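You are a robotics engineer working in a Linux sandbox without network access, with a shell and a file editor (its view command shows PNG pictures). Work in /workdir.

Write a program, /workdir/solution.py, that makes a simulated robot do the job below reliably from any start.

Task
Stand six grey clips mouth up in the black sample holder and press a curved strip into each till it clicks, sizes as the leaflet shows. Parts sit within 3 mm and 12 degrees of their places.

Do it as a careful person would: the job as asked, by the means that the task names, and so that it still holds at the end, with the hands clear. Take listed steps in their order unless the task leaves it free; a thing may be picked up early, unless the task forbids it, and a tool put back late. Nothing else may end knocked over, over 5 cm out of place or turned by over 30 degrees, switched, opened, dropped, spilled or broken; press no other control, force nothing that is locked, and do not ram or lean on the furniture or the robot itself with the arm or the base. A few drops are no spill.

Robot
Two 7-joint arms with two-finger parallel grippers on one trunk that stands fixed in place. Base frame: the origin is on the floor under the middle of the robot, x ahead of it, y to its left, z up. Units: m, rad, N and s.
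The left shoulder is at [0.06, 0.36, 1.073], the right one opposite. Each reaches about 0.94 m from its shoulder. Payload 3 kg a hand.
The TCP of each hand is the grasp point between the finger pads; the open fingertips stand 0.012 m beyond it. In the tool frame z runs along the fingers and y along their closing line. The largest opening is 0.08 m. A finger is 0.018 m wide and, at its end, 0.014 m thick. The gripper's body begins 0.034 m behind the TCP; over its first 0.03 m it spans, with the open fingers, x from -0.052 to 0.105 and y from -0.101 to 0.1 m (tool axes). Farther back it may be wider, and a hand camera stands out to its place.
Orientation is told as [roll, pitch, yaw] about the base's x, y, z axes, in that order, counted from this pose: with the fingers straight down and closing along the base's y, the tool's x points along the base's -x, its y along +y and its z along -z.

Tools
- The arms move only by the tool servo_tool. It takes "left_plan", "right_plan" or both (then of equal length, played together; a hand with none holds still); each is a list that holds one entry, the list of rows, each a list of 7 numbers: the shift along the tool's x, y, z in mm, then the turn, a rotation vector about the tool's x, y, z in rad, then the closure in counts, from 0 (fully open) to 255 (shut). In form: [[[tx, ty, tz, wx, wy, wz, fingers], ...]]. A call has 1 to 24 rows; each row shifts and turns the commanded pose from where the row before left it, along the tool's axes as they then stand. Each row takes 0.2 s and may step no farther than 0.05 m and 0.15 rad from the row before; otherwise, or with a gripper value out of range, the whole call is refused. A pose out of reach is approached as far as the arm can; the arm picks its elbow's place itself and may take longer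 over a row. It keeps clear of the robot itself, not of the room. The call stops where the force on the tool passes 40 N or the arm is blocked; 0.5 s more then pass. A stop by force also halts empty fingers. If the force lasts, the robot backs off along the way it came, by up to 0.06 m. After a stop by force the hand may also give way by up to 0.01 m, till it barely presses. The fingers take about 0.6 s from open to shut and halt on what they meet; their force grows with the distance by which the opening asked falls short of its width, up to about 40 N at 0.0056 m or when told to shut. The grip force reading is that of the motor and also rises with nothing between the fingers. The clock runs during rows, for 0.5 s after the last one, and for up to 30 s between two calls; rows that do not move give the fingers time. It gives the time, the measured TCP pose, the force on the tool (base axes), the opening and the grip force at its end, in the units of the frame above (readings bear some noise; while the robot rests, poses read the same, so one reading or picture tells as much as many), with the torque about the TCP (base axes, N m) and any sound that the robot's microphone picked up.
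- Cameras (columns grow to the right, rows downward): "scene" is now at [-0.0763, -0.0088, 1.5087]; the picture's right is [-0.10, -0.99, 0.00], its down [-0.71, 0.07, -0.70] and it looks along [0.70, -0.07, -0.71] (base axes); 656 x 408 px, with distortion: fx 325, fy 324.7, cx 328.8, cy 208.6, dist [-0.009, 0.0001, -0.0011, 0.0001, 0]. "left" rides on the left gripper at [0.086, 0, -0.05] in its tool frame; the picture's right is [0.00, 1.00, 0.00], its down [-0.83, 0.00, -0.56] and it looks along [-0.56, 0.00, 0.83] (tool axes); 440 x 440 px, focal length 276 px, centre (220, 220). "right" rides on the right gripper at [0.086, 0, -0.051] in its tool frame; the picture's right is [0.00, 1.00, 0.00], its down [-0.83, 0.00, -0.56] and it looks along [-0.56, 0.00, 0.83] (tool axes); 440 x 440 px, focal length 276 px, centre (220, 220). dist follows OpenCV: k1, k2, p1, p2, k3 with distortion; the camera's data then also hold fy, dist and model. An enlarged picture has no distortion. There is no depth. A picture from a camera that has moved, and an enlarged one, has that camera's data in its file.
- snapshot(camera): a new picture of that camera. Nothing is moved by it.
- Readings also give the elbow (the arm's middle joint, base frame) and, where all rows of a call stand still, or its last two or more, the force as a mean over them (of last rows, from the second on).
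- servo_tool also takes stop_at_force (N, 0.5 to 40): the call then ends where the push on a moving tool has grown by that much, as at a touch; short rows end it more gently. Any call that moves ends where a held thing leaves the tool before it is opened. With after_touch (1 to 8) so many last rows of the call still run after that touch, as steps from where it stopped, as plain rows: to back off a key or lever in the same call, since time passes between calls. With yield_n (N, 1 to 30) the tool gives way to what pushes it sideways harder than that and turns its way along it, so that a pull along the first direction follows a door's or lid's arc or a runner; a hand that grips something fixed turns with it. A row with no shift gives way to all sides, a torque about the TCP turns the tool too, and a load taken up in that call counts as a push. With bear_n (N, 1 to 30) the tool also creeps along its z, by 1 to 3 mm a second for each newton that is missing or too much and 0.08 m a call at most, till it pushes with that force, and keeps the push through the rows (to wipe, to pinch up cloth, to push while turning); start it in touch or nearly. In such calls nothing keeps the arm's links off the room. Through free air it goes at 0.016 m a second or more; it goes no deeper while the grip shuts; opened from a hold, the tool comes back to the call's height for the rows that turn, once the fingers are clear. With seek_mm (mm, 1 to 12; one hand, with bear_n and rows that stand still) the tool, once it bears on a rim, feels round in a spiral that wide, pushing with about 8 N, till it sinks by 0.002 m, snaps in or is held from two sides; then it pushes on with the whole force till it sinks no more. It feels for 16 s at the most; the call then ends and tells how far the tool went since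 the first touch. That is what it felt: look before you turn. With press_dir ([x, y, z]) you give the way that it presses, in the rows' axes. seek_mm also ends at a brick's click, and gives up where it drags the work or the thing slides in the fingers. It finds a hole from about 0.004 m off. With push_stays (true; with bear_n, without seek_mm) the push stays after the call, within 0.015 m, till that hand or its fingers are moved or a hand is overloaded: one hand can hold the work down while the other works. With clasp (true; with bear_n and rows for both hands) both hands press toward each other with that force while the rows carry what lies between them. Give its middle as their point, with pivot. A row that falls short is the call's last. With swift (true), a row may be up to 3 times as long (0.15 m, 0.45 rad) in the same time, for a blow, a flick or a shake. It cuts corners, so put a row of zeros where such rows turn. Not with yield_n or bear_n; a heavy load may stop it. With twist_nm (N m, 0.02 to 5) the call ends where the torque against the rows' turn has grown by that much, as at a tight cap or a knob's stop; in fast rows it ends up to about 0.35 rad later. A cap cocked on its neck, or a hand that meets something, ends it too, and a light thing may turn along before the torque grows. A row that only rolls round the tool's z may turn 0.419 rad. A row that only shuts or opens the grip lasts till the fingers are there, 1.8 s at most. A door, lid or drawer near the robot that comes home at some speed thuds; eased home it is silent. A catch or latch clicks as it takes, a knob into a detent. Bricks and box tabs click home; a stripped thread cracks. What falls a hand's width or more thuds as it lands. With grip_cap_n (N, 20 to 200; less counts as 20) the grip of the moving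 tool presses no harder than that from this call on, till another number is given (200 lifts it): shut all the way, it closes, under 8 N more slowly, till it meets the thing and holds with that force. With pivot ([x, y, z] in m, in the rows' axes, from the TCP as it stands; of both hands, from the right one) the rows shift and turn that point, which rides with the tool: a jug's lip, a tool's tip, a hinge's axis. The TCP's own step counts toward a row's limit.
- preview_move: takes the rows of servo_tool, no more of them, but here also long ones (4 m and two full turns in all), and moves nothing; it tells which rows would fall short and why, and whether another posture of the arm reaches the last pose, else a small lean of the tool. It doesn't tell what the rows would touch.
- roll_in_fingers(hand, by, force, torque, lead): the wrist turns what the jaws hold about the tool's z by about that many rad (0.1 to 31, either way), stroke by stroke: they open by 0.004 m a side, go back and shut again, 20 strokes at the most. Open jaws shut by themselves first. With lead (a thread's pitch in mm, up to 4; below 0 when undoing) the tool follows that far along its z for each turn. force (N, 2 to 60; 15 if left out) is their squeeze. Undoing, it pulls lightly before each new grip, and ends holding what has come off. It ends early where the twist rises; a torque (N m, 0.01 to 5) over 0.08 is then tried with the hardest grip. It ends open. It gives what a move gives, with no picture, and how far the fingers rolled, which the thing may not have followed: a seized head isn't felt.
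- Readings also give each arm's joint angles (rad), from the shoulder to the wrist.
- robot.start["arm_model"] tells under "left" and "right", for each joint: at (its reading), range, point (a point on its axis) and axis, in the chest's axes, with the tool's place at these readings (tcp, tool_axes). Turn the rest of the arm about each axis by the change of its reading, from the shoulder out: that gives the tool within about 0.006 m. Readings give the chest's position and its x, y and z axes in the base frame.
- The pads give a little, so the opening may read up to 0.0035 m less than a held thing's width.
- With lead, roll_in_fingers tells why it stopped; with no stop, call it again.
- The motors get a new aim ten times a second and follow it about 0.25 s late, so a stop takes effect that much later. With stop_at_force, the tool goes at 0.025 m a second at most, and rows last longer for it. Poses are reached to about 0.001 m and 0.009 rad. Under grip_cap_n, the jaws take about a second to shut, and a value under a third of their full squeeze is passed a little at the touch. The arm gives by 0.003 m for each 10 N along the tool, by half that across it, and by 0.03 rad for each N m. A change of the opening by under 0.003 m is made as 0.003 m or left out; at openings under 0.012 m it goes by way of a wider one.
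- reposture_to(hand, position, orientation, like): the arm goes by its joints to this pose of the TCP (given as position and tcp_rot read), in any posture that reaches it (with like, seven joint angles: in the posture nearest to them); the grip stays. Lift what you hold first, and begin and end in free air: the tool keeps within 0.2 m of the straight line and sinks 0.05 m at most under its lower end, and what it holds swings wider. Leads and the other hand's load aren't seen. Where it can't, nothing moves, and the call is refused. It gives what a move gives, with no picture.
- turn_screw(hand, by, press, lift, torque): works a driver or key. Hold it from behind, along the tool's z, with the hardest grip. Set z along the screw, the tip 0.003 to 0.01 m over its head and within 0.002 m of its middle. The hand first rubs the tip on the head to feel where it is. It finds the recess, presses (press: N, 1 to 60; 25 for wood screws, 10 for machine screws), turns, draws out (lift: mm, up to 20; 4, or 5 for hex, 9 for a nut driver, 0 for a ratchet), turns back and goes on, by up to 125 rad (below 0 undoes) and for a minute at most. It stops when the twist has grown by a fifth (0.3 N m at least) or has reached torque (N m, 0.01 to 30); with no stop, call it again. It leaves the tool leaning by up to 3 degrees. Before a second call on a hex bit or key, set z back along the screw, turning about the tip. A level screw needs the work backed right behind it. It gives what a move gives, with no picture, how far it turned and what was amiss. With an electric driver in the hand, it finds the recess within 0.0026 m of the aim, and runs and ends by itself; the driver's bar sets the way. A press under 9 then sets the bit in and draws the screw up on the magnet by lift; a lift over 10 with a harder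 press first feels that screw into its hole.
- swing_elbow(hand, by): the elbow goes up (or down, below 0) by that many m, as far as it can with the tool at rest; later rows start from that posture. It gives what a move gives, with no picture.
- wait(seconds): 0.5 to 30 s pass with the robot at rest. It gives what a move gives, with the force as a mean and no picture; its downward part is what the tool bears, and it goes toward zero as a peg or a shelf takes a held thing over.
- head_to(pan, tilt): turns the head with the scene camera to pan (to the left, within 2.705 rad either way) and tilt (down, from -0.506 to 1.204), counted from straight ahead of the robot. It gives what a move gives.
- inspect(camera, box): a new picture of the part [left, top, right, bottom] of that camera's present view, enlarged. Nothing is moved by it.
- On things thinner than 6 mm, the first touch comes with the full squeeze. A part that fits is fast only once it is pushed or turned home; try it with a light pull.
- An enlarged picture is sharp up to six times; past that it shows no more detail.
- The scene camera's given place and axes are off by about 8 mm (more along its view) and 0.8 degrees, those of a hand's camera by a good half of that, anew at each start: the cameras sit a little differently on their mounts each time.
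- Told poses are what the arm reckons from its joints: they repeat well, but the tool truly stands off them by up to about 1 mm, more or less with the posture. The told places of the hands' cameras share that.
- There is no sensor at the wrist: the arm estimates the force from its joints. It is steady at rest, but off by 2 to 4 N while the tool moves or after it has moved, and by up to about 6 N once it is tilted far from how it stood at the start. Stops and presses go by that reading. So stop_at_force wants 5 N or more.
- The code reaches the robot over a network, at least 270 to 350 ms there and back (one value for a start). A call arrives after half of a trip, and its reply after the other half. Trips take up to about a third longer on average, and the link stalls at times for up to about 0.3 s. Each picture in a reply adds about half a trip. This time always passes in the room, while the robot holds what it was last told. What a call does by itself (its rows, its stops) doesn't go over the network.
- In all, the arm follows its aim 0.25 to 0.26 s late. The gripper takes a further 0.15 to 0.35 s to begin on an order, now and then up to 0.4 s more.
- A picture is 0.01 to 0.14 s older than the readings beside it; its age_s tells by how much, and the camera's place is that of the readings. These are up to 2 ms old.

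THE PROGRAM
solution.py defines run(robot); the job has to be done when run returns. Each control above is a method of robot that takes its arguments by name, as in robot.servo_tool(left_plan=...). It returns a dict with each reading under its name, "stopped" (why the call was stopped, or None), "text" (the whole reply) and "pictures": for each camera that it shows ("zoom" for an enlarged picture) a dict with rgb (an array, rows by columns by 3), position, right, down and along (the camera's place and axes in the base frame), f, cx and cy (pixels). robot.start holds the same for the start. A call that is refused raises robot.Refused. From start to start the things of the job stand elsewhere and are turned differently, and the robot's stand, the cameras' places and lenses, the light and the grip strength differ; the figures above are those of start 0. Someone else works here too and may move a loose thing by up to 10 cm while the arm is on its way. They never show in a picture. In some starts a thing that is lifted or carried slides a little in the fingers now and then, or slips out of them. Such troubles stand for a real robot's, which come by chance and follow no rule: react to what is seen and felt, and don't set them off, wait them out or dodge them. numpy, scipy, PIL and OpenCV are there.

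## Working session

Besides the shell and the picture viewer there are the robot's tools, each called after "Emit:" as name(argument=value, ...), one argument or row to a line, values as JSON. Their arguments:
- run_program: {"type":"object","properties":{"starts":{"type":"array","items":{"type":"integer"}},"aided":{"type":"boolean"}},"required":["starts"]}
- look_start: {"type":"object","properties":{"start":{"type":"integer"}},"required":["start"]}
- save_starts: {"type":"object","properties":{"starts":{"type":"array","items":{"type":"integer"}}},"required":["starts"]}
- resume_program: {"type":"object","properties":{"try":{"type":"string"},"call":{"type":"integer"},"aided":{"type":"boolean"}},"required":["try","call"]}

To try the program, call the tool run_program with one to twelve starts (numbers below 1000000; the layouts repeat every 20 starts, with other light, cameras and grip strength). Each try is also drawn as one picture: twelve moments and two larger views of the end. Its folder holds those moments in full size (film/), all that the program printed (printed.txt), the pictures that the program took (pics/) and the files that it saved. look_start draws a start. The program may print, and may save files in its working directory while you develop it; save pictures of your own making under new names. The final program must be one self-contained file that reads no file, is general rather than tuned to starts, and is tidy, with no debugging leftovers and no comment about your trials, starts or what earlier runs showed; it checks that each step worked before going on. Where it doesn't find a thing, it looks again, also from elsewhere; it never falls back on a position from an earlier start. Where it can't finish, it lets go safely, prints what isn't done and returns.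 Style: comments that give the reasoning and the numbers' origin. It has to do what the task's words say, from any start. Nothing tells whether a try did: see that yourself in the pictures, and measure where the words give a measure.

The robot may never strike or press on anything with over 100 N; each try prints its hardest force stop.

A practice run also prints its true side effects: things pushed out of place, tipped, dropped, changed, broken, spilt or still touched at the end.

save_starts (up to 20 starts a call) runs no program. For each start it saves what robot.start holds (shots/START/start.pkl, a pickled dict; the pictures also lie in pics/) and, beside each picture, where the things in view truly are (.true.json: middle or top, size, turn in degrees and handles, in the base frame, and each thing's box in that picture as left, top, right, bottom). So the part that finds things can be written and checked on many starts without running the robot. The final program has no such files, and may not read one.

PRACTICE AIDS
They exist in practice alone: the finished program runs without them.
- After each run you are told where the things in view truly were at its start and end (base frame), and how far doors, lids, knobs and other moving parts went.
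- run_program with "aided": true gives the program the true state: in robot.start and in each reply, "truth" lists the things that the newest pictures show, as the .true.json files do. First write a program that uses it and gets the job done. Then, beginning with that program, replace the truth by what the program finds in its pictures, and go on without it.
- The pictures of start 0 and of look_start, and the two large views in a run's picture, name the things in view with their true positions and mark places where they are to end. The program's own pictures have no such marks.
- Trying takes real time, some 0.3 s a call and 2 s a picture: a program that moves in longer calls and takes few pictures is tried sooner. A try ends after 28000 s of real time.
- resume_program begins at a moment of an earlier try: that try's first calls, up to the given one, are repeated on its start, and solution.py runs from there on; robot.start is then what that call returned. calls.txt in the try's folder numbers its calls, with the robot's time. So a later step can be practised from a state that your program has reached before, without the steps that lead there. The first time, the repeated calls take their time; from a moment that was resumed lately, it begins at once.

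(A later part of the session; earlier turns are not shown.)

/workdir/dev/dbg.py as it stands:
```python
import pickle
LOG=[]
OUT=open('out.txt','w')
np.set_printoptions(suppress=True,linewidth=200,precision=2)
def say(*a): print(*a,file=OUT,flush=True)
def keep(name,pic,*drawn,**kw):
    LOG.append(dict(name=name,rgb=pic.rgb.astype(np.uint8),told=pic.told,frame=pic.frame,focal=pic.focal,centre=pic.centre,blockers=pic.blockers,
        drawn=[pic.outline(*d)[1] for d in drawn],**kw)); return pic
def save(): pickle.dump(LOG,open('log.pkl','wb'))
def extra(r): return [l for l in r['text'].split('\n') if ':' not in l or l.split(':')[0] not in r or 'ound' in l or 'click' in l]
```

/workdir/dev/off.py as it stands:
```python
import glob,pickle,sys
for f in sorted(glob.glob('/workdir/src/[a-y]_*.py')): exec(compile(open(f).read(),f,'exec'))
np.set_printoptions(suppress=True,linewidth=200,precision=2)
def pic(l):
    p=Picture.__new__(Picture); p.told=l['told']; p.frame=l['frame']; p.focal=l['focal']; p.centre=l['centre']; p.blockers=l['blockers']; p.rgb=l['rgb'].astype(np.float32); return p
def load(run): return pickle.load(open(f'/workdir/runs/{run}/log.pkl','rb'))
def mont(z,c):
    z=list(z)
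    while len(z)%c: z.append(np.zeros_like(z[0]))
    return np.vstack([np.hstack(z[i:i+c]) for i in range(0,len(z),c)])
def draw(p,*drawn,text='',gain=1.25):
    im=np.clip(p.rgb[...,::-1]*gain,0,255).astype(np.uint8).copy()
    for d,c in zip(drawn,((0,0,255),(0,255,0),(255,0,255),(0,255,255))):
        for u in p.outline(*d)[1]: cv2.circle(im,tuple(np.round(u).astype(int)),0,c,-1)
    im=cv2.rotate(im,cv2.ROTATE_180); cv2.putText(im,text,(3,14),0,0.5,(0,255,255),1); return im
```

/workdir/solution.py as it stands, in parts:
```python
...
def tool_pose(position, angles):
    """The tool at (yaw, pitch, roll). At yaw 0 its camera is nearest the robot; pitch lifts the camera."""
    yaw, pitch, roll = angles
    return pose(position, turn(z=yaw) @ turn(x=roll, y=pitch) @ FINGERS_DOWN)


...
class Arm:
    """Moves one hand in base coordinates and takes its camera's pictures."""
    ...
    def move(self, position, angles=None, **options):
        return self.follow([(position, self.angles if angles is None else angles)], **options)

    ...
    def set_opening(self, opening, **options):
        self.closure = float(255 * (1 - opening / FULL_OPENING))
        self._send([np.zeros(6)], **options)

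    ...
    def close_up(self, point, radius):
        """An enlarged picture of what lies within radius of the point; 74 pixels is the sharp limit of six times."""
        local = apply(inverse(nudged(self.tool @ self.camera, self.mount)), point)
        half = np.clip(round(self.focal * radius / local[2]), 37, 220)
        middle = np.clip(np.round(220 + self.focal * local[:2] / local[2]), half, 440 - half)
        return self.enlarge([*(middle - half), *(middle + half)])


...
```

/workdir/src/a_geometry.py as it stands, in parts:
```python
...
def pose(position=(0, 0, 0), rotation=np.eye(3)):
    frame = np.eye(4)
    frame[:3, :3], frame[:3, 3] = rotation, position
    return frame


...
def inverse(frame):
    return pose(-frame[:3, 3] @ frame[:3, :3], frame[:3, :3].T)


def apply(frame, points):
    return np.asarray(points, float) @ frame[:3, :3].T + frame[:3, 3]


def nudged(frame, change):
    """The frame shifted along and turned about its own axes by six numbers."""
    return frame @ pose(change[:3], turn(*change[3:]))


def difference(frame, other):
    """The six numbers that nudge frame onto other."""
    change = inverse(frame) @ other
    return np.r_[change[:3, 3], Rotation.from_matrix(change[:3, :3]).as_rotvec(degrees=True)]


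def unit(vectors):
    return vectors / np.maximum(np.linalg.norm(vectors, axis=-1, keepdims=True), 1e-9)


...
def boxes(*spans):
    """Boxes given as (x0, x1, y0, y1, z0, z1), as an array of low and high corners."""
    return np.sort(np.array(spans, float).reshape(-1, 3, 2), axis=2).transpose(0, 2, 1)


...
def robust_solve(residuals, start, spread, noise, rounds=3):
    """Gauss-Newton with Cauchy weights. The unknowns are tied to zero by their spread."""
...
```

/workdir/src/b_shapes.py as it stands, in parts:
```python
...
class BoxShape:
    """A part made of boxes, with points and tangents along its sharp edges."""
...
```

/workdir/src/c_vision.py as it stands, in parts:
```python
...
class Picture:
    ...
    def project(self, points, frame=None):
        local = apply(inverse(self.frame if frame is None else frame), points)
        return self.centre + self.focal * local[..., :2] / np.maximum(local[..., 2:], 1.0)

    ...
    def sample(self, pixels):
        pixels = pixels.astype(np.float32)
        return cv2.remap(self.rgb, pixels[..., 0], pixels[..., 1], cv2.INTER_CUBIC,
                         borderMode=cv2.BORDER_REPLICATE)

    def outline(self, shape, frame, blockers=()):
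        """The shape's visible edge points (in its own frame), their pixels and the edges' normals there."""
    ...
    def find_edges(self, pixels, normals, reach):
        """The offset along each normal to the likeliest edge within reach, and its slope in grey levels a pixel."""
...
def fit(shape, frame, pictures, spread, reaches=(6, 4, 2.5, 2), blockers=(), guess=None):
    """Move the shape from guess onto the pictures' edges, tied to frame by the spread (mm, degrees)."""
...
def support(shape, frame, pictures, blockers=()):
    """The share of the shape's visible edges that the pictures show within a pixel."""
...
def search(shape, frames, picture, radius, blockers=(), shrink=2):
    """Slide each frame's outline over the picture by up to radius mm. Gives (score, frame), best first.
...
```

View /workdir/pics/m.png

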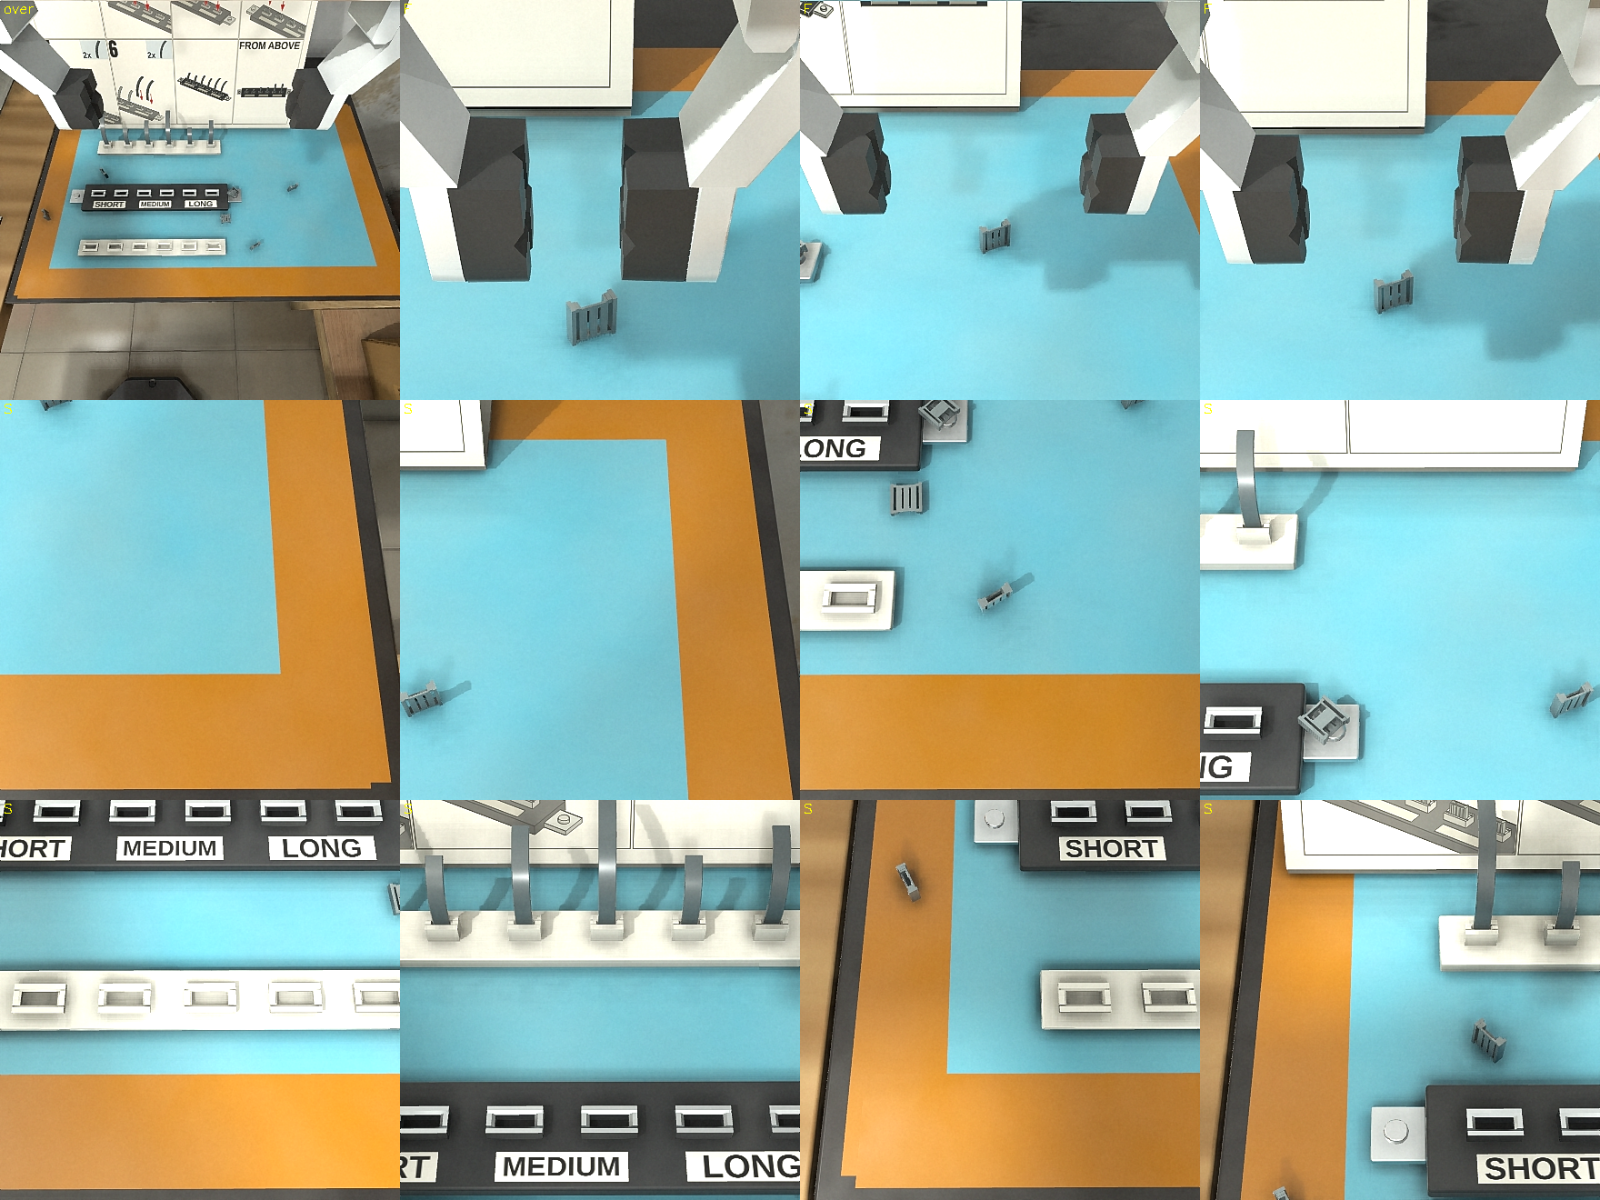

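```bash
cd /workdir; cat > dev/m11.py <<'E'
exec(open('/workdir/dev/off.py').read())
ys=90-36*np.arange(6)
HOL=BoxShape(boxes(*[(-5.6,5.6,y-10.6,y+10.6,0,5.8) for y in ys],*[(-23,-11,y-25,y+25,0,.15) for y in (-72,0,72)]),1.0)
res={}
for s in (2,3,4,5,8,12,13,15,18,19):
    L=load(f'014_start{s}'); O=L[1]['O']; H=pose(O+[710,-200,748])
    P=[pic(l) for l in L if l['name']=='H']
    # independent fits, then joint
    G=[]
    for p in P:
        g=search(HOL,[pose([0,0,dz])@H for dz in (-6,-3,0,3,6)],p,8)[0][1]
        G.append(fit(HOL,H,[p],[5,5,5,1,1,1],guess=g,reaches=(5,3,2,2)))
    M=[]
    for p,g in zip(P,G):
        pts,px,n=p.outline(HOL,g); o,sl=p.find_edges(px,n,2); k=sl>5
        M.append((p,pts[k],(px+o[:,None]*n)[k],n[k]))
    def r(v): return np.concatenate([((p.project(apply(nudged(H,v[6:]),pts),nudged(p.told,v[:6]))-q)*n).sum(1) for p,pts,q,n in M])
    v=robust_solve(r,np.zeros(12),[5,5,5,1,1,1,9,9,9,.01,.01,2],.5,rounds=10)
    print(s,v,round(np.median(abs(r(v))),2),np.array([support(HOL,g,[p]) for p,g in zip(P,G)]).min(),L[0]['camera'][:3,3])
    res[s]=v
pickle.dump(res,open('dev/cal14.pkl','wb')); print(np.mean(list(res.values()),0))
E
time python3 dev/m11.py
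```

```text
2 [-0.7   3.71 -0.17  0.1  -0.35 -0.01 -0.75 -0.46  0.    0.    0.    0.09] 0.17 0.9190721787690198 [ 87.1   -0.93 -50.4 ]
3 [ 0.36 -1.77 -1.82 -0.11  0.27 -0.21 -0.42  0.68  1.32  0.03 -0.01  0.01] 0.28 0.7444347837785075 [ 87.1    1.2  -50.17]
4 [ 0.09 -3.81  6.42 -0.61  0.66 -0.01 -1.17  0.26  0.08  0.02  0.    0.04] 0.41 0.918569260425935 [ 87.5   0.7 -50.6]
5 [-3.15  2.18 -2.74 -0.02 -0.53  0.36 -0.42 -1.06  0.38  0.05 -0.01  0.02] 0.25 0.9068478458416375 [ 86.7  -1.2 -50.4]
8 [ 4.25  6.86  3.69  0.39 -0.41  0.18  1.25  2.26  0.66 -0.02 -0.01 -0.08] 0.3 0.6447917458689427 [ 86.4    1.56 -49.95]
12 [ 3.34 -8.13 -1.75  0.19  0.49  0.09 -0.46 -0.54  0.48 -0.   -0.    0.1 ] 0.25 0.39784519328355267 [ 86.1   -1.01 -50.6 ]
13 [-0.88 -3.58  3.   -0.11 -0.29 -0.44  0.01  1.59  0.09  0.04  0.    0.15] 0.34 0.7475116530598521 [ 86.3    1.09 -50.4 ]
15 [ 1.37 -0.25  5.55 -0.05  0.27 -0.01 -0.44 -1.17 -0.16 -0.04  0.01  0.13] 0.26 0.6863357006005826 [ 86.9  -1.1 -50.1]
18 [ 4.    1.92 -3.83 -0.18 -0.13 -0.06 -0.3  -1.34  0.72 -0.02 -0.    0.1 ] 0.24 0.8146416761195608 [ 86.7  -1.5 -50.2]
19 [-3.26  1.76 -7.82 -0.14  0.26  0.26 -0.44  1.54  0.81  0.03  0.01 -0.03] 0.42 0.9364936796969138 [ 87.     1.57 -50.4 ]
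[ 0.54 -0.11  0.05 -0.06  0.02  0.01 -0.31  0.18  0.44  0.01 -0.    0.05]
real	0m9.486s
user	0m9.227s
sys	0m0.440s
```

```bash
cd /workdir; cat > dev/m12.py <<'E'
exec(open('/workdir/dev/off.py').read())
res=pickle.load(open('dev/cal14.pkl','rb'))
ims=[]
for s in (2,3,5,15):
    L=load(f'014_start{s}'); v=res[s]
    for l in [l for l in L if l['name']=='F'][:2]:
        p=pic(l); p.frame=nudged(p.told,v[:6]); w=l['opening']/2; row=[]
        for sg in (-1,1):
            ys=np.arange(-4,20,.1); zs=np.arange(-22,18,.1); Y,Z=np.meshgrid(ys,zs)
            im=np.clip(p.sample(p.project(apply(l['tool'],np.stack([0*Y+9,sg*(Y+w),Z],-1))))[...,::-1]*1.4,0,255).astype(np.uint8)
            for y in range(0,20,5): im[::4,int((y+4)*10)]=(0,0,255)
            for z in range(-20,18,5): im[int((z+22)*10),::4]=(0,0,255) if z else (0,255,0)
            ims.append(im)
cv2.imwrite('pics/m.png',mont(ims,8))
E
python3 dev/m12.py
```

```text
(no output)
```

View /workdir/pics/m.png

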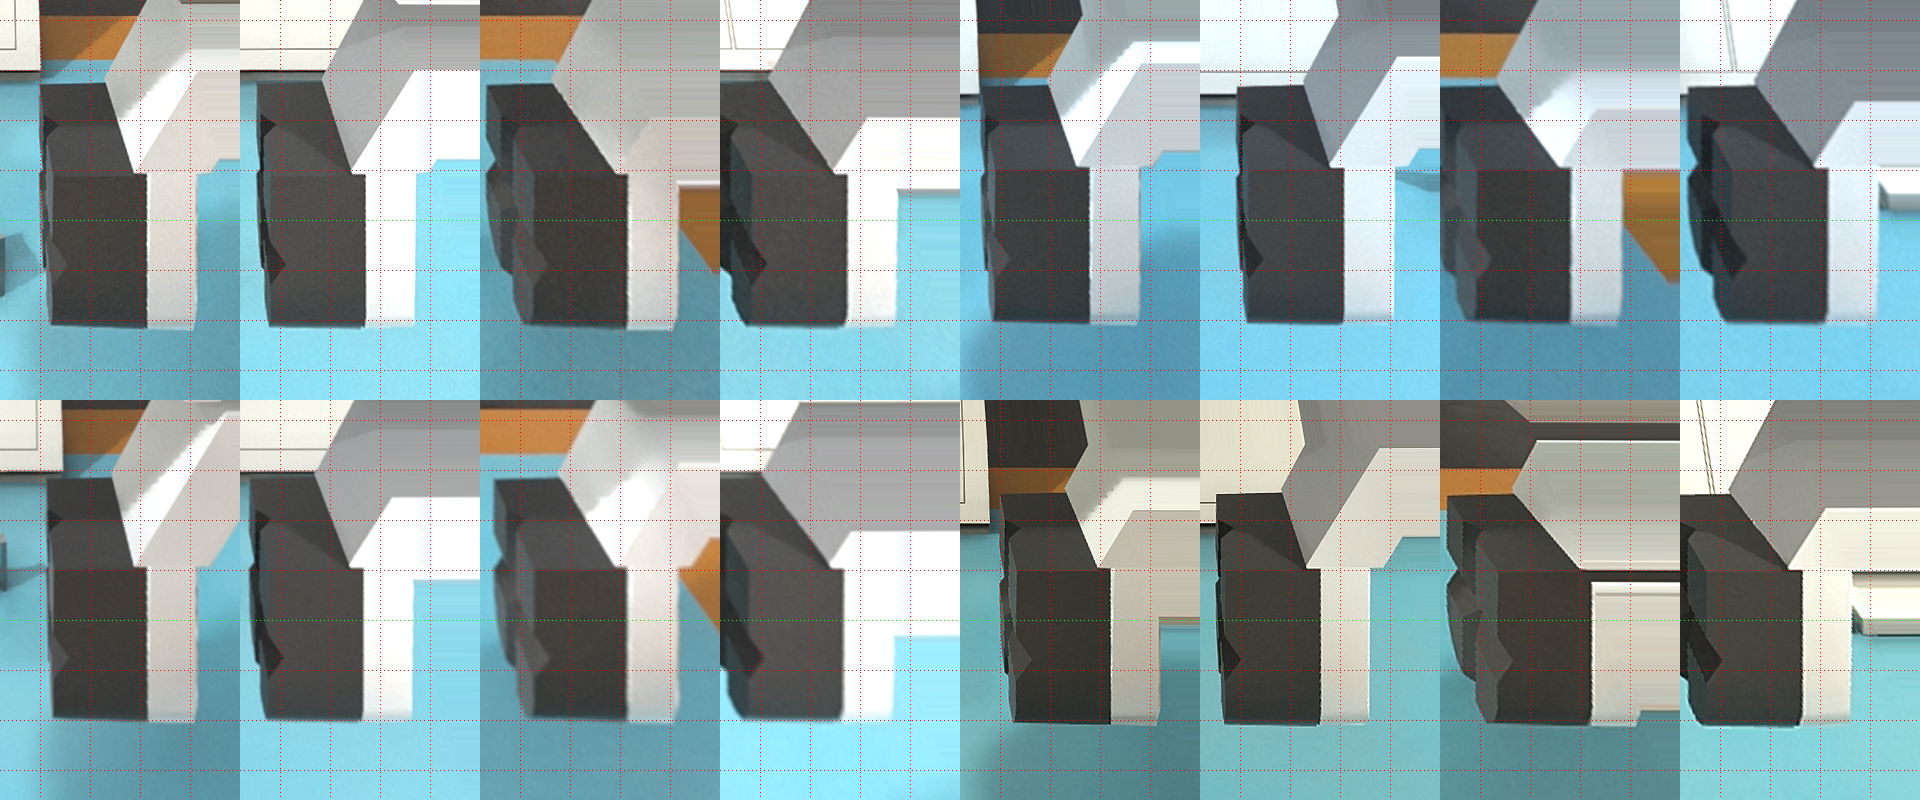

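```bash
cd /workdir; cat > dev/m13.py <<'E'
exec(open('/workdir/dev/off.py').read())
res=pickle.load(open('dev/cal14.pkl','rb'))
class Lines:
    def __init__(s,segs,sp=.5):
        P=[];T=[]
        for a,b in np.array(segs,float):
            n=int(np.linalg.norm(b-a)/sp)+1; P.append(np.linspace(a,b,n)); T.append(np.tile(unit(b-a),(n,1)))
        s.points=np.vstack(P); s.tangents=np.vstack(T)
    def edges(s,eye): return s.points,s.tangents
def pads(w,yb=9.55,zb=10.3,zt=-4.9):
    h=w/2
    return Lines([seg for s in(-1,1) for seg in (((9,s*(h+yb),-4),(9,s*(h+yb),9)),((9,s*(h+1.5),zb),(9,s*(h+13),zb)))])
D=[]
for s in (2,3,4,5,8,12,13,15,18,19):
    L=load(f'014_start{s}'); v=res[s]; row=[]
    for l in [l for l in L if l['name'] in('F','over')]:
        p=pic(l); p.blockers=[]; T=l['tool']; sh=pads(l['opening'])
        r=search(sh,[pose([0,0,dz])@T for dz in np.arange(-10,10.1,1)],p,14,shrink=1 if l['name']=='over' else 2)
        F=fit(sh,T,[p],[6,6,6,.3,.3,.3],guess=r[0][1],reaches=(4,3,2,2))
        cam=T@inverse(F)@p.told
        # where the holder calibration puts the fingers
        d=difference(T,nudged(p.told,v[:6])@inverse(p.told)@F); row.append(d)
        print(s,l['opening'],round(r[0][0],2),round(support(sh,F,[p]),2),d)
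    D.append(row)
print(np.mean(D,0),np.std(D,0))
E
time python3 dev/m13.py
```

```text
2 80.10000000000001 0.89 1.0 [ 0.58 -1.15  0.24  0.14  0.02  0.3 ]
2 14.1 0.93 0.97 [ 0.42 -1.07  0.13  0.    0.16  0.15]
2 50.1 0.95 0.99 [ 0.53 -0.98  0.01  0.1   0.02  0.22]
2 30.3 0.93 0.99 [ 0.19 -1.04  0.32  0.07  0.13  0.21]
3 79.9 0.91 1.0 [ 1.32  0.38 -0.07 -0.14 -0.2  -0.19]
3 14.200000000000001 0.93 0.96 [ 0.73  0.75 -0.48 -0.05 -0.02 -0.26]
3 50.2 0.94 0.98 [ 1.05  0.84 -0.7  -0.04 -0.11 -0.18]
3 30.200000000000003 0.92 0.95 [ 0.92  0.84 -0.63 -0.03 -0.06 -0.14]
4 79.9 0.91 0.98 [ 1.26 -0.5  -0.1  -0.42 -0.56 -0.36]
4 14.4 0.93 0.99 [ 0.9  -0.55 -0.32 -0.36 -0.36 -0.46]
4 50.3 0.95 0.99 [ 1.3  -0.56 -0.57 -0.4  -0.51 -0.38]
4 30.3 0.92 1.0 [ 1.23 -0.55 -0.53 -0.34 -0.35 -0.33]
5 80.0 0.89 0.99 [ 0.38 -0.59  0.04  0.36 -0.08  0.36]
5 14.3 0.93 0.95 [-0.03 -1.2  -0.16  0.23  0.1   0.28]
5 50.3 0.94 0.99 [ 0.15 -1.12 -0.35  0.27 -0.15  0.3 ]
5 30.200000000000003 0.92 0.96 [ 0.24 -1.17 -0.41  0.29  0.04  0.36]
8 80.19999999999999 0.9 1.0 [-1.26  1.81  0.42  0.3   0.27  0.38]
8 14.1 0.91 0.45 [-3.82 -0.64  2.7   0.19  0.39  0.41]
8 50.2 0.9 0.48 [ 3.98  1.84 -4.2   0.16  0.42  0.38]
8 30.0 0.92 0.44 [-4.51  3.46  3.11  0.29  0.39  0.33]
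12 79.9 0.9 0.5 [-6.12 -1.52  4.17 -0.23  0.18 -0.36]
12 13.799999999999999 0.91 0.5 [-10.88  -1.29   7.12  -0.09   0.19  -0.47]
12 50.0 0.9 0.51 [-8.97 -1.21  5.81 -0.18  0.19 -0.39]
12 30.0 0.89 0.52 [-11.46  -1.33   7.51  -0.15   0.22  -0.32]
13 80.0 0.85 1.0 [ 0.16  0.51  0.25  0.11 -0.17  0.08]
13 14.4 0.9 0.98 [-0.24  0.96  0.11  0.06  0.06 -0.2 ]
13 50.3 0.92 0.98 [ 0.02  0.99 -0.08  0.11 -0.07 -0.01]
13 30.4 0.92 1.0 [-0.15  0.96  0.03  0.04 -0.01 -0.11]
15 79.9 0.92 1.0 [-0.23 -1.26  0.06 -0.08 -0.1  -0.14]
15 13.700000000000001 0.91 0.72 [-3.16 -2.26  2.51  0.03  0.01 -0.15]
15 49.6 0.94 0.98 [ 0.4  -1.47 -0.04 -0.06 -0.01 -0.13]
15 29.6 0.92 0.99 [ 0.37 -1.47  0.01 -0.02  0.09 -0.21]
18 80.10000000000001 0.92 1.0 [-0.56  0.04 -0.46  0.18 -0.15 -0.04]
18 14.0 0.93 0.99 [-0.4  -0.76 -0.48  0.27 -0.02  0.06]
18 50.0 0.93 1.0 [-0.05 -0.69 -0.74  0.3  -0.1   0.03]
18 29.7 0.92 1.0 [ 0.3  -0.71 -1.04  0.33  0.02  0.06]
19 80.0 0.92 1.0 [ 0.41  0.63 -1.12 -0.38 -0.2   0.08]
19 14.0 0.93 0.99 [ 0.46  0.46 -0.96 -0.38  0.03 -0.04]
19 50.0 0.95 0.99 [ 0.53  0.5  -1.   -0.32 -0.07  0.  ]
19 30.0 0.93 0.99 [ 0.5   0.57 -1.02 -0.37 -0.04  0.01]
[[-0.41 -0.17  0.34 -0.02 -0.1   0.01]
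 [-1.6  -0.56  1.02 -0.01  0.05 -0.07]
 [-0.11 -0.18 -0.19 -0.   -0.04 -0.02]
 [-1.24 -0.04  0.74  0.01  0.04 -0.01]] [[2.04 0.98 1.34 0.26 0.22 0.26]
 [3.45 0.96 2.36 0.21 0.18 0.28]
 [3.16 1.08 2.31 0.23 0.23 0.25]
 [3.73 1.45 2.53 0.24 0.18 0.24]]
real	0m3.046s
user	0m2.962s
sys	0m0.276s
```

```bash
cd /workdir; cat > dev/m14.py <<'E'
exec(open('/workdir/dev/off.py').read())
res=pickle.load(open('dev/cal14.pkl','rb'))
s=2; L=load(f'014_start{s}'); v=res[s]; O=L[1]['O']+[710,-200,748]+v[6:9]
S=[pic(l) for l in L if l['name']=='S']
for p in S: p.frame=nudged(p.told,v[:6])
def ortho(p,x0,x1,y0,y1,z):
    X,Y=np.meshgrid(np.arange(x1,x0,-.1),np.arange(y1,y0,-.1),indexing='ij')
    im=np.clip(p.sample(p.project(np.stack([X,Y,0*X+z],-1)+O))[...,::-1]*1.1,0,255).astype(np.uint8).copy()
    for x in range(x0,x1,10): im[min(int((x1-x)*10),len(im)-1),::4]=(0,0,255); cv2.putText(im,str(x),(2,int((x1-x)*10)-3),0,.45,(0,0,255))
    for y in range(y0,y1,10): im[::4,min(int((y1-y)*10),im.shape[1]-1)]=(0,0,255); cv2.putText(im,str(y),(int((y1-y)*10)+2,12),0,.45,(0,0,255))
    return im
ims=[ortho(S[7],-30,30,90,150,0),ortho(S[7],70,130,70,130,-2),ortho(S[6],-120,-60,70,130,-2),
ortho(S[3],-30,30,-150,-90,0),ortho(S[3],70,130,-130,-70,-2),ortho(S[3],70,130,-130,-70,3.8)]
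cv2.imwrite('pics/m.png',mont(ims,3))
E
python3 dev/m14.py
```

```text
(no output)
```

View /workdir/pics/m.png

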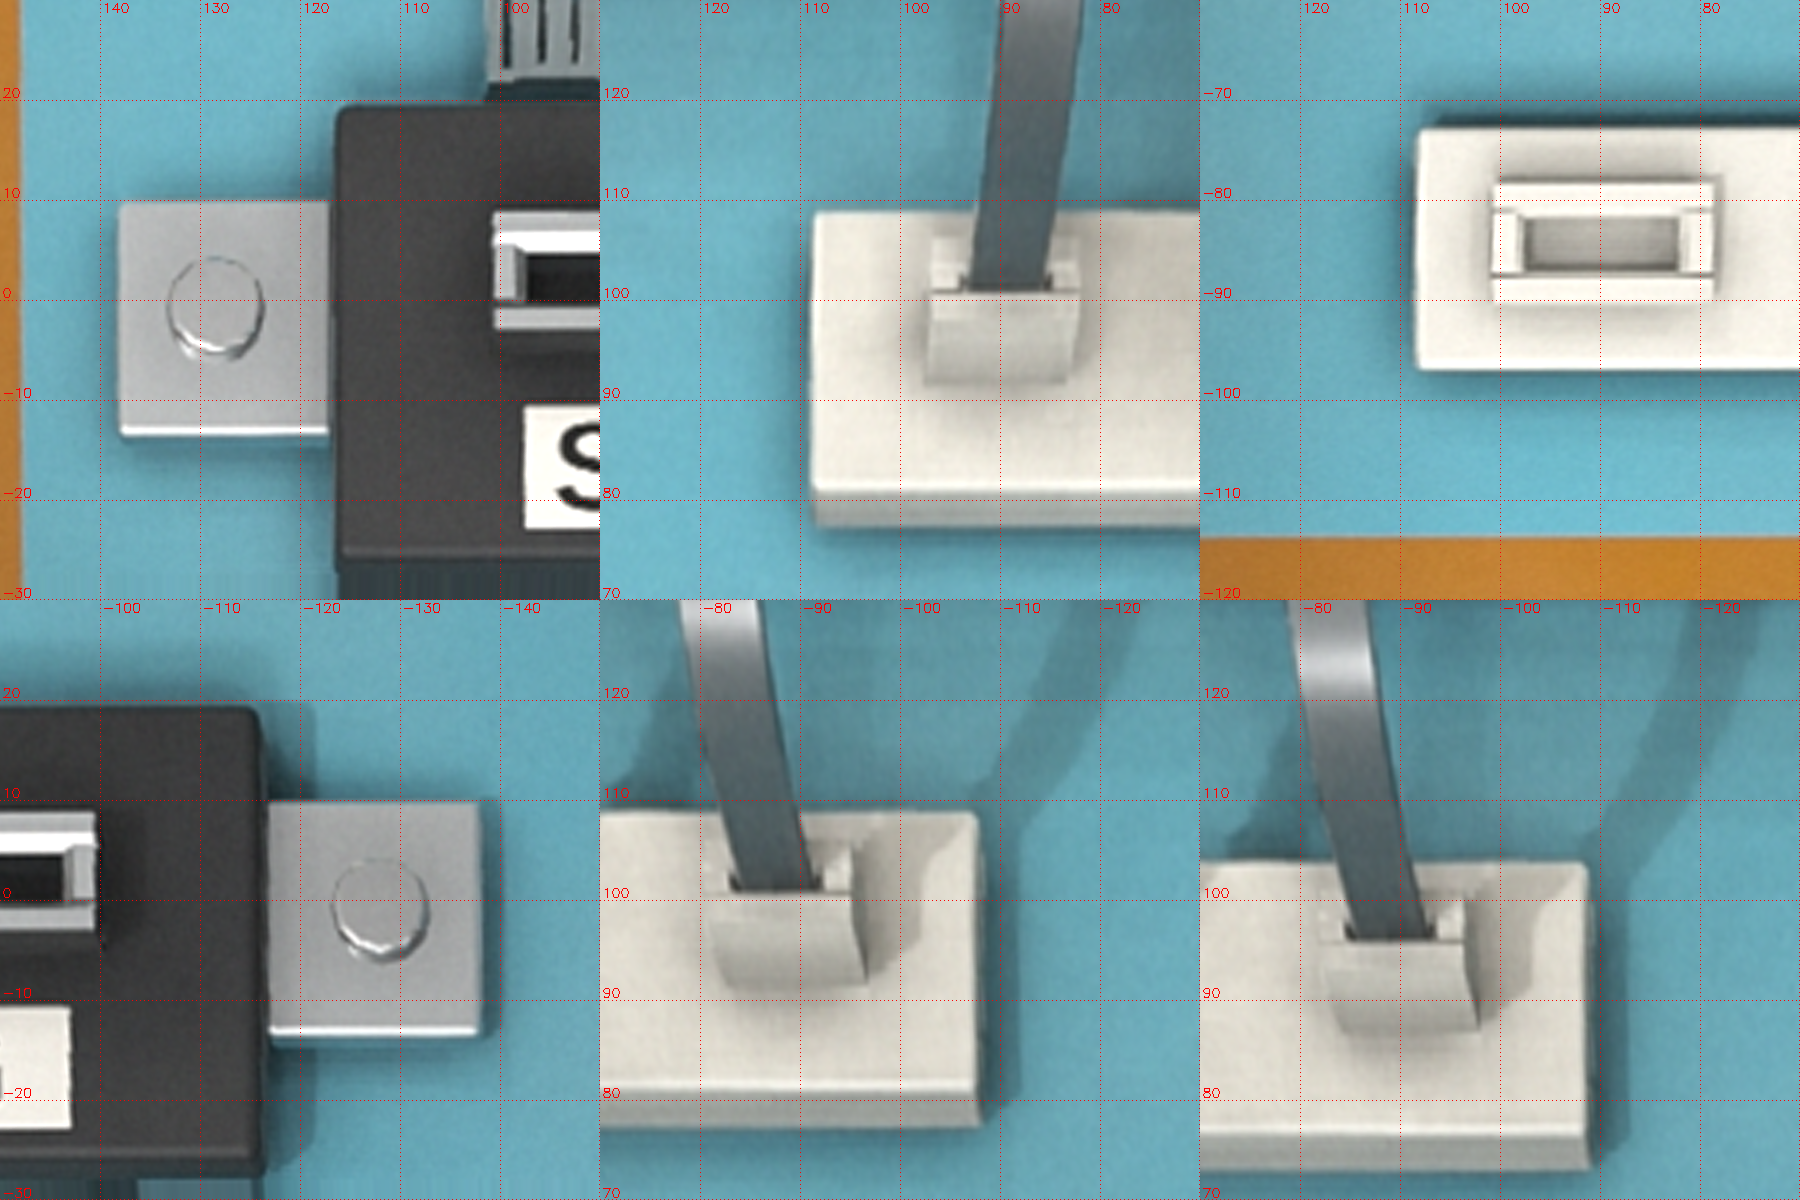

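```bash
cd /workdir; cat > dev/m15.py <<'E'
exec(open('/workdir/dev/off.py').read())
res=pickle.load(open('dev/cal14.pkl','rb'))
ims=[]
for s,k in ((3,7),(4,7),(5,5),(8,7),(15,7),(18,7),(19,3),(12,6)):
    L=load(f'014_start{s}'); v=res[s]
    S=[pic(l) for l in L if l['name']=='S']
    a=np.vstack([p.rgb.reshape(-1,3) for p in S]); a=a[(a.min(1)>.7*a.max(1))&(a.max(1)<245)&(a.max(1)>120)]
    wb=np.median(a/a.mean(1,keepdims=True),0); print(s,wb)
    p=S[k]; c=cv2.GaussianBlur(p.rgb,(0,0),1)/wb+8
    t=np.log((c[...,1]+c[...,2])/2/c[...,0])
    ims.append(draw(p,text=str(s),gain=1.1))
    im=cv2.applyColorMap(np.clip((t+.2)*255/.9,0,255).astype(np.uint8),cv2.COLORMAP_TURBO); ims.append(cv2.rotate(im,cv2.ROTATE_180))
cv2.imwrite('pics/m.png',mont(ims,4))
E
python3 dev/m15.py
```

```text
3 [0.97 1.02 1.02]
4 [1.06 1.01 0.94]
5 [1.03 1.01 0.96]
8 [1.04 1.   0.96]
15 [1.05 1.02 0.93]
18 [1.03 1.02 0.96]
19 [1.03 1.02 0.95]
12 [1.05 1.02 0.93]
```

View /workdir/pics/m.png

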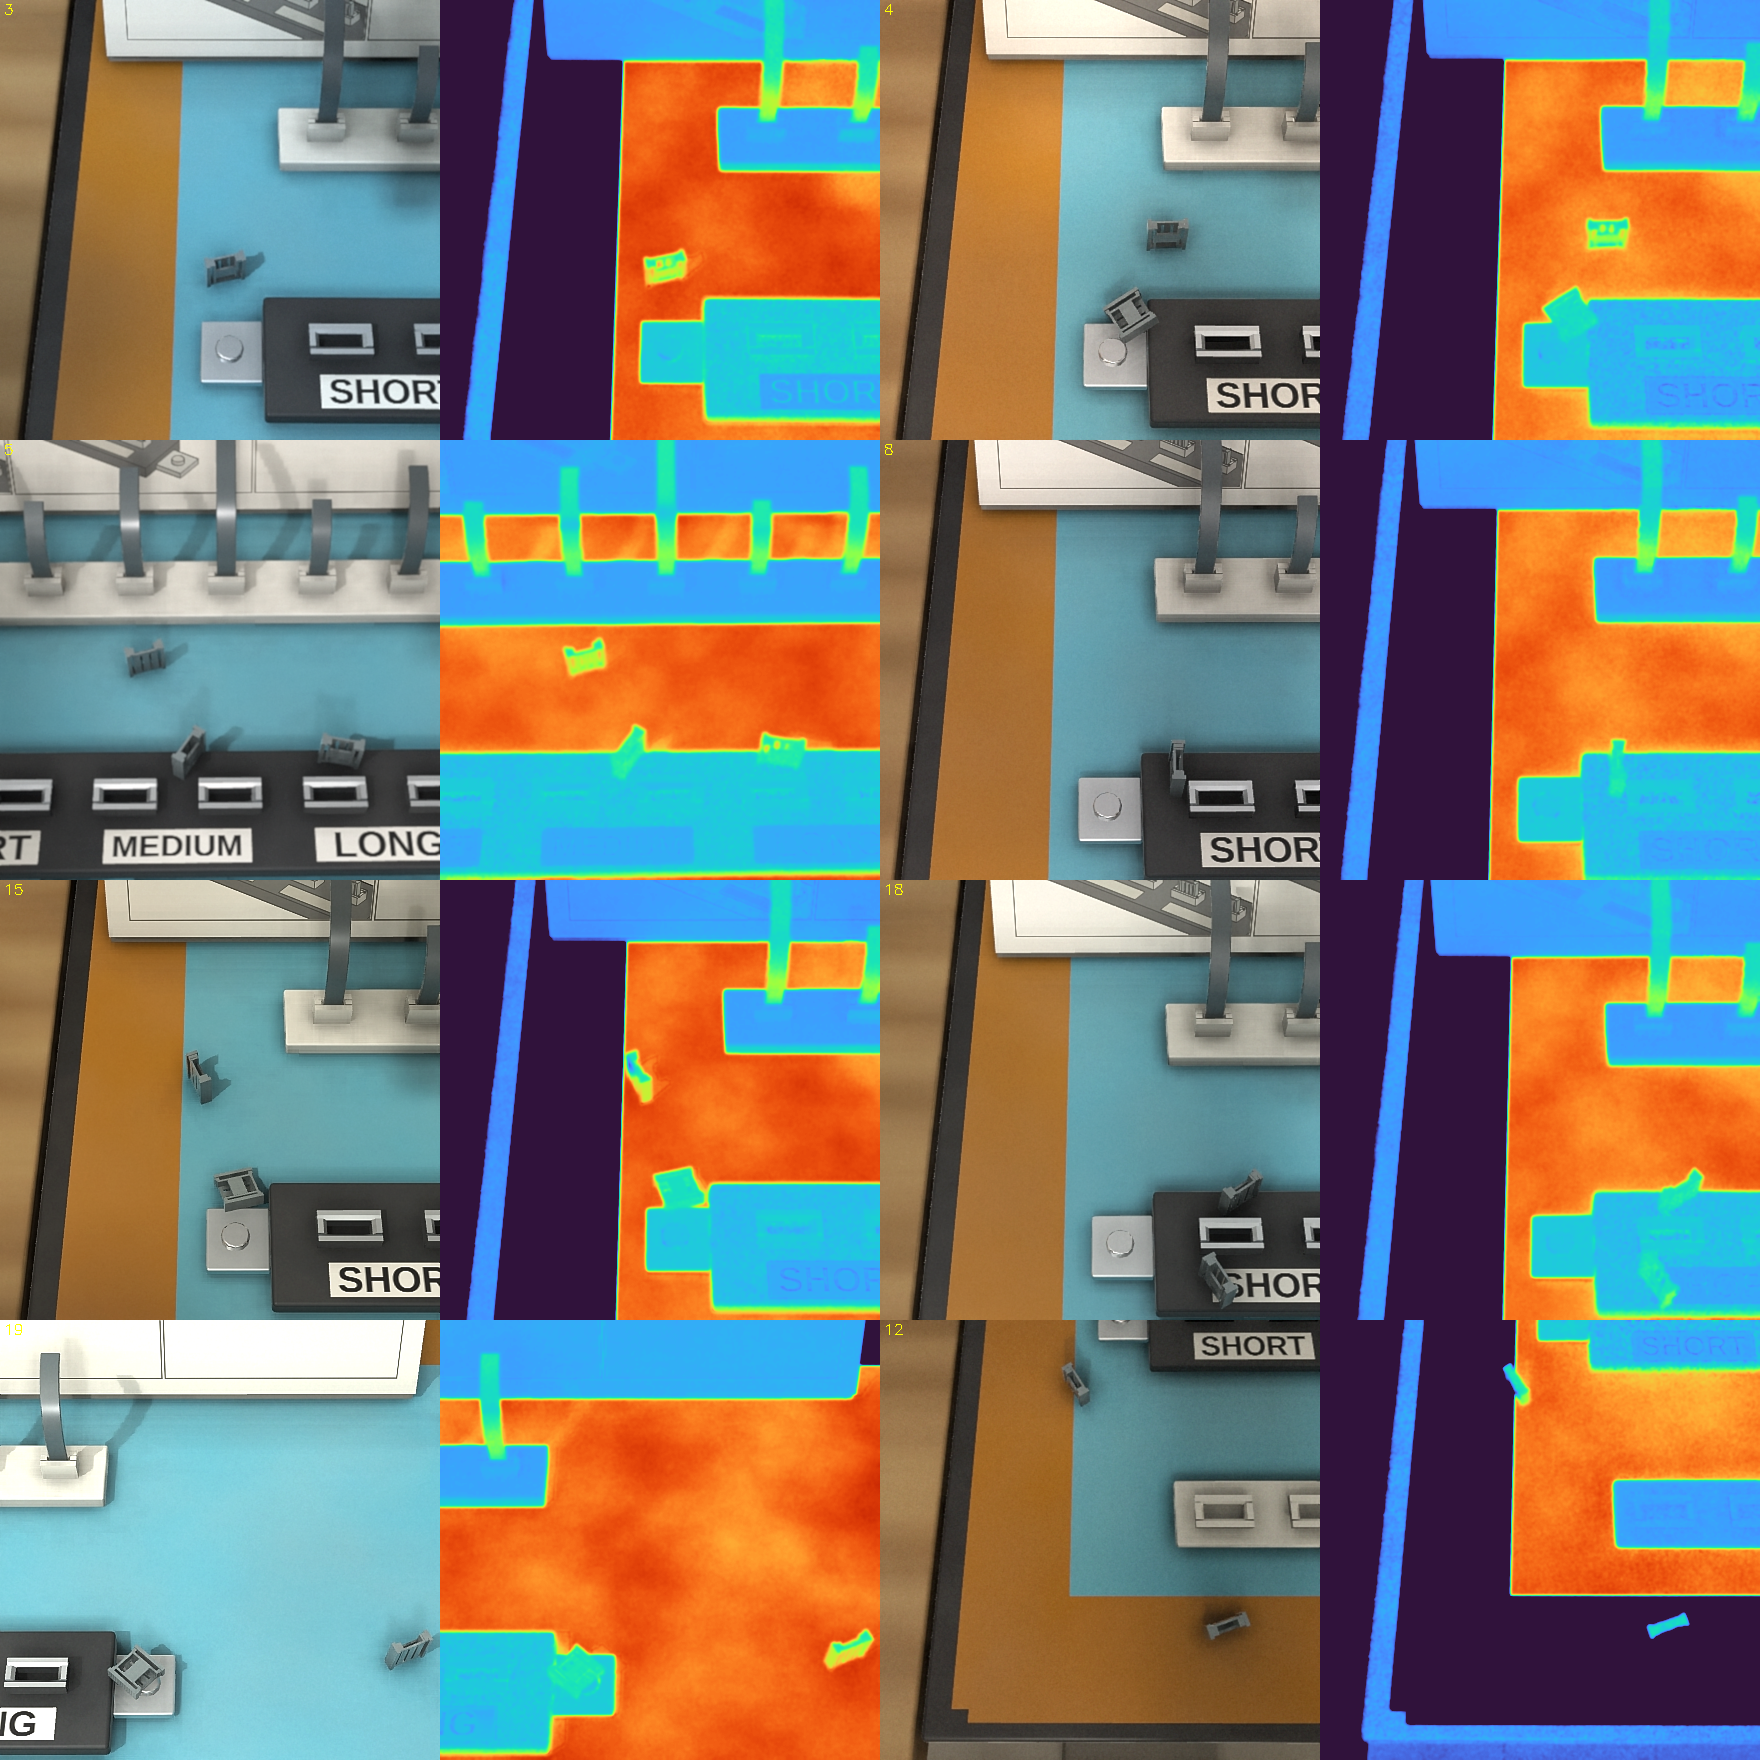

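```bash
cd /workdir; cat > dev/e11.py <<'E'
def run(robot):
    try: go(robot)
    finally: save()
def go(robot):
    A=Arm(robot,'right'); L=Arm(robot,'left')
    say(robot.start['arm_model']['right'])
    L.move([400,420,1050],step=45)
    A.move([560,-300,900],[0,0,0])
    def prev(*w):
        fr=[tool_pose(A.position,A.angles)]+[tool_pose(*x) for x in w]
        rows=np.array([difference(a,b) for a,b in zip(fr,fr[1:])]); rows=[[*map(float,r[:3]),*map(float,np.radians(r[3:])),0] for r in rows]
        r=robot.preview_move(right_plan=[rows]); say(w[-1],'->',{k:v for k,v in r.items() if k!='pictures'})
    prev(([700,-200,800],[0,0,0]))
    prev(([700,-200,800],[0,0,0]),([830,0,800],[0,0,0]),([700,-200,800],[0,0,0]))
    prev(([700,-200,800],[-90,0,0]),([700,-200,800],[-150,0,0]))
    prev(([700,-200,800],[90,0,0]),([700,-200,800],[180,0,0]),([700,-200,800],[250,0,0]))
    for x in (430,580):
        prev(([x,-320,850],[0,0,0]),([x,-320,755],[0,-45,0]),([x,-320,755],[0,-90,0]))
        prev(([x,-320,850],[90,0,0]),([x,-320,850],[180,0,0]),([x,-320,755],[180,45,0]),([x,-320,755],[180,90,0]))
        prev(([x+100,-320,850],[90,0,0]),([x+100,-320,755],[90,45,0]))
        prev(([x+100,-320,850],[-90,0,0]),([x+100,-320,755],[-90,45,0]))
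        prev(([x+100,-320,755],[0,45,0]))
    A.set_opening(14)
    A.move([560,-150,950],[90,0,0])
    L.move([500,250,1000],[-90,-20,0]); L.move([560,220,1010],[-90,-50,0])
    keep('side',L.close_up(A.tool[:3,3]+[0,0,50],120),tool=A.tool); keep('side',L.close_up(A.tool[:3,3]+[0,0,10],45),tool=A.tool)
    A.move([560,-150,950],[0,0,0])
    keep('side',L.close_up(A.tool[:3,3]+[0,0,50],120),tool=A.tool); keep('side',L.close_up(A.tool[:3,3]+[0,0,10],45),tool=A.tool)
E
cat src/[a-d]_*.py dev/dbg.py dev/e11.py > solution.py
```

```text
(no output)
```

Emit:
run_program(
  starts=[0],
)

```text
start 0: the program ran to its end; ended at 26 s after 25 calls; force stops 0; side effects: none; picture: runs/015_start0/film.png
truly, at the start (base frame, m): upright grey clip middle [0.615, -0.061, 0.747], turned -35.0 degrees; upright grey clip middle [0.778, -0.183, 0.747], turned 175.0 degrees; upright grey clip middle [0.77, -0.33, 0.747], turned 154.0 degrees; upright grey clip middle [0.723, -0.235, 0.755], turned 146.0 degrees; upright grey clip middle [0.599, -0.03, 0.747], turned -23.0 degrees; upright grey clip middle [0.577, -0.065, 0.747], turned 138.0 degrees; short sample strip middle [0.812, -0.254, 0.762], turned -90.0 degrees; short sample strip middle [0.812, -0.146, 0.762], turned -90.0 degrees; medium sample strip middle [0.817, -0.29, 0.765], turned -90.0 degrees; medium sample strip middle [0.817, -0.182, 0.765], turned -90.0 degrees; long sample strip middle [0.825, -0.11, 0.768], turned -90.0 degrees; long sample strip middle [0.825, -0.218, 0.768], turned -90.0 degrees; white sample box right lid wing middle [0.48, 0.152, 0.741], turned to 0.0 degrees (shut 90.0, open 0.0); white sample box lid middle [0.595, 0.155, 0.741], turned to 0.0 degrees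 (shut 90.0, open 0.0); white sample box lid flap middle [0.595, 0.059, 0.741], turned to 0.0 degrees (shut 90.0, open 0.0); white sample box right back ear middle [0.47, 0.256, 0.741], turned to 0.0 degrees (shut 90.0, open 0.0)
truly, at the end (base frame, m): upright grey clip middle [0.615, -0.061, 0.747], turned -35.0 degrees; upright grey clip middle [0.778, -0.183, 0.747], turned 175.0 degrees; upright grey clip middle [0.77, -0.33, 0.747], turned 154.0 degrees; upright grey clip middle [0.723, -0.235, 0.755], turned 146.0 degrees; upright grey clip middle [0.599, -0.03, 0.747], turned -23.0 degrees; upright grey clip middle [0.577, -0.065, 0.747], turned 138.0 degrees; short sample strip middle [0.812, -0.254, 0.762], turned -90.0 degrees; short sample strip middle [0.812, -0.146, 0.762], turned -90.0 degrees; medium sample strip middle [0.817, -0.29, 0.765], turned -90.0 degrees; medium sample strip middle [0.817, -0.182, 0.765], turned -90.0 degrees; long sample strip middle [0.825, -0.11, 0.768], turned -90.0 degrees; long sample strip middle [0.825, -0.218, 0.768], turned -90.0 degrees; white sample box back wall middle [0.595, 0.256, 0.741], turned to -0.0 degrees (shut 90.0, open 0.0); white sample box lid middle [0.595, 0.155, 0.741], turned to 0.0 degrees (shut 90.0, open 0.0); white sample box right back ear middle [0.47, 0.256, 0.741], turned to 0.0 degrees (shut 90.0, open 0.0); white sample box right lid wing middle [0.48, 0.152, 0.741], turned to 0.0 degrees (shut 90.0, open 0.0)
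truly, parts that move: white sample box right lid wing turns from 90 (shut) to 0 (open) degrees: 0 at the start, 0 to 0 on the way, 0 at the end; white sample box lid turns from 90 (shut) to 0 (open) degrees: 0 at the start, 0 to 0 on the way, 0 at the end; white sample box lid flap turns from 90 (shut) to 0 (open) degrees: 0 at the start, 0 to 0 on the way, 0 at the end; white sample box right back ear turns from 90 (shut) to 0 (open) degrees: 0 at the start, 0 to 0 on the way, 0 at the end; white sample box right front ear turns from 90 (shut) to 0 (open) degrees: -0 at the start, -0 to -0 on the way, -0 at the end; white sample box right side turns from 90 (shut) to 0 (open) degrees: 0 at the start, 0 to 0 on the way, 0 at the end; white sample box front wall turns from 90 (shut) to 0 (open) degrees: -0 at the start, -0 to -0 on the way, -0 at the end; white sample box back wall turns from 90 (shut) to 0 (open) degrees: -0 at the start, -0 to -0 on the way, -0 at the end
```

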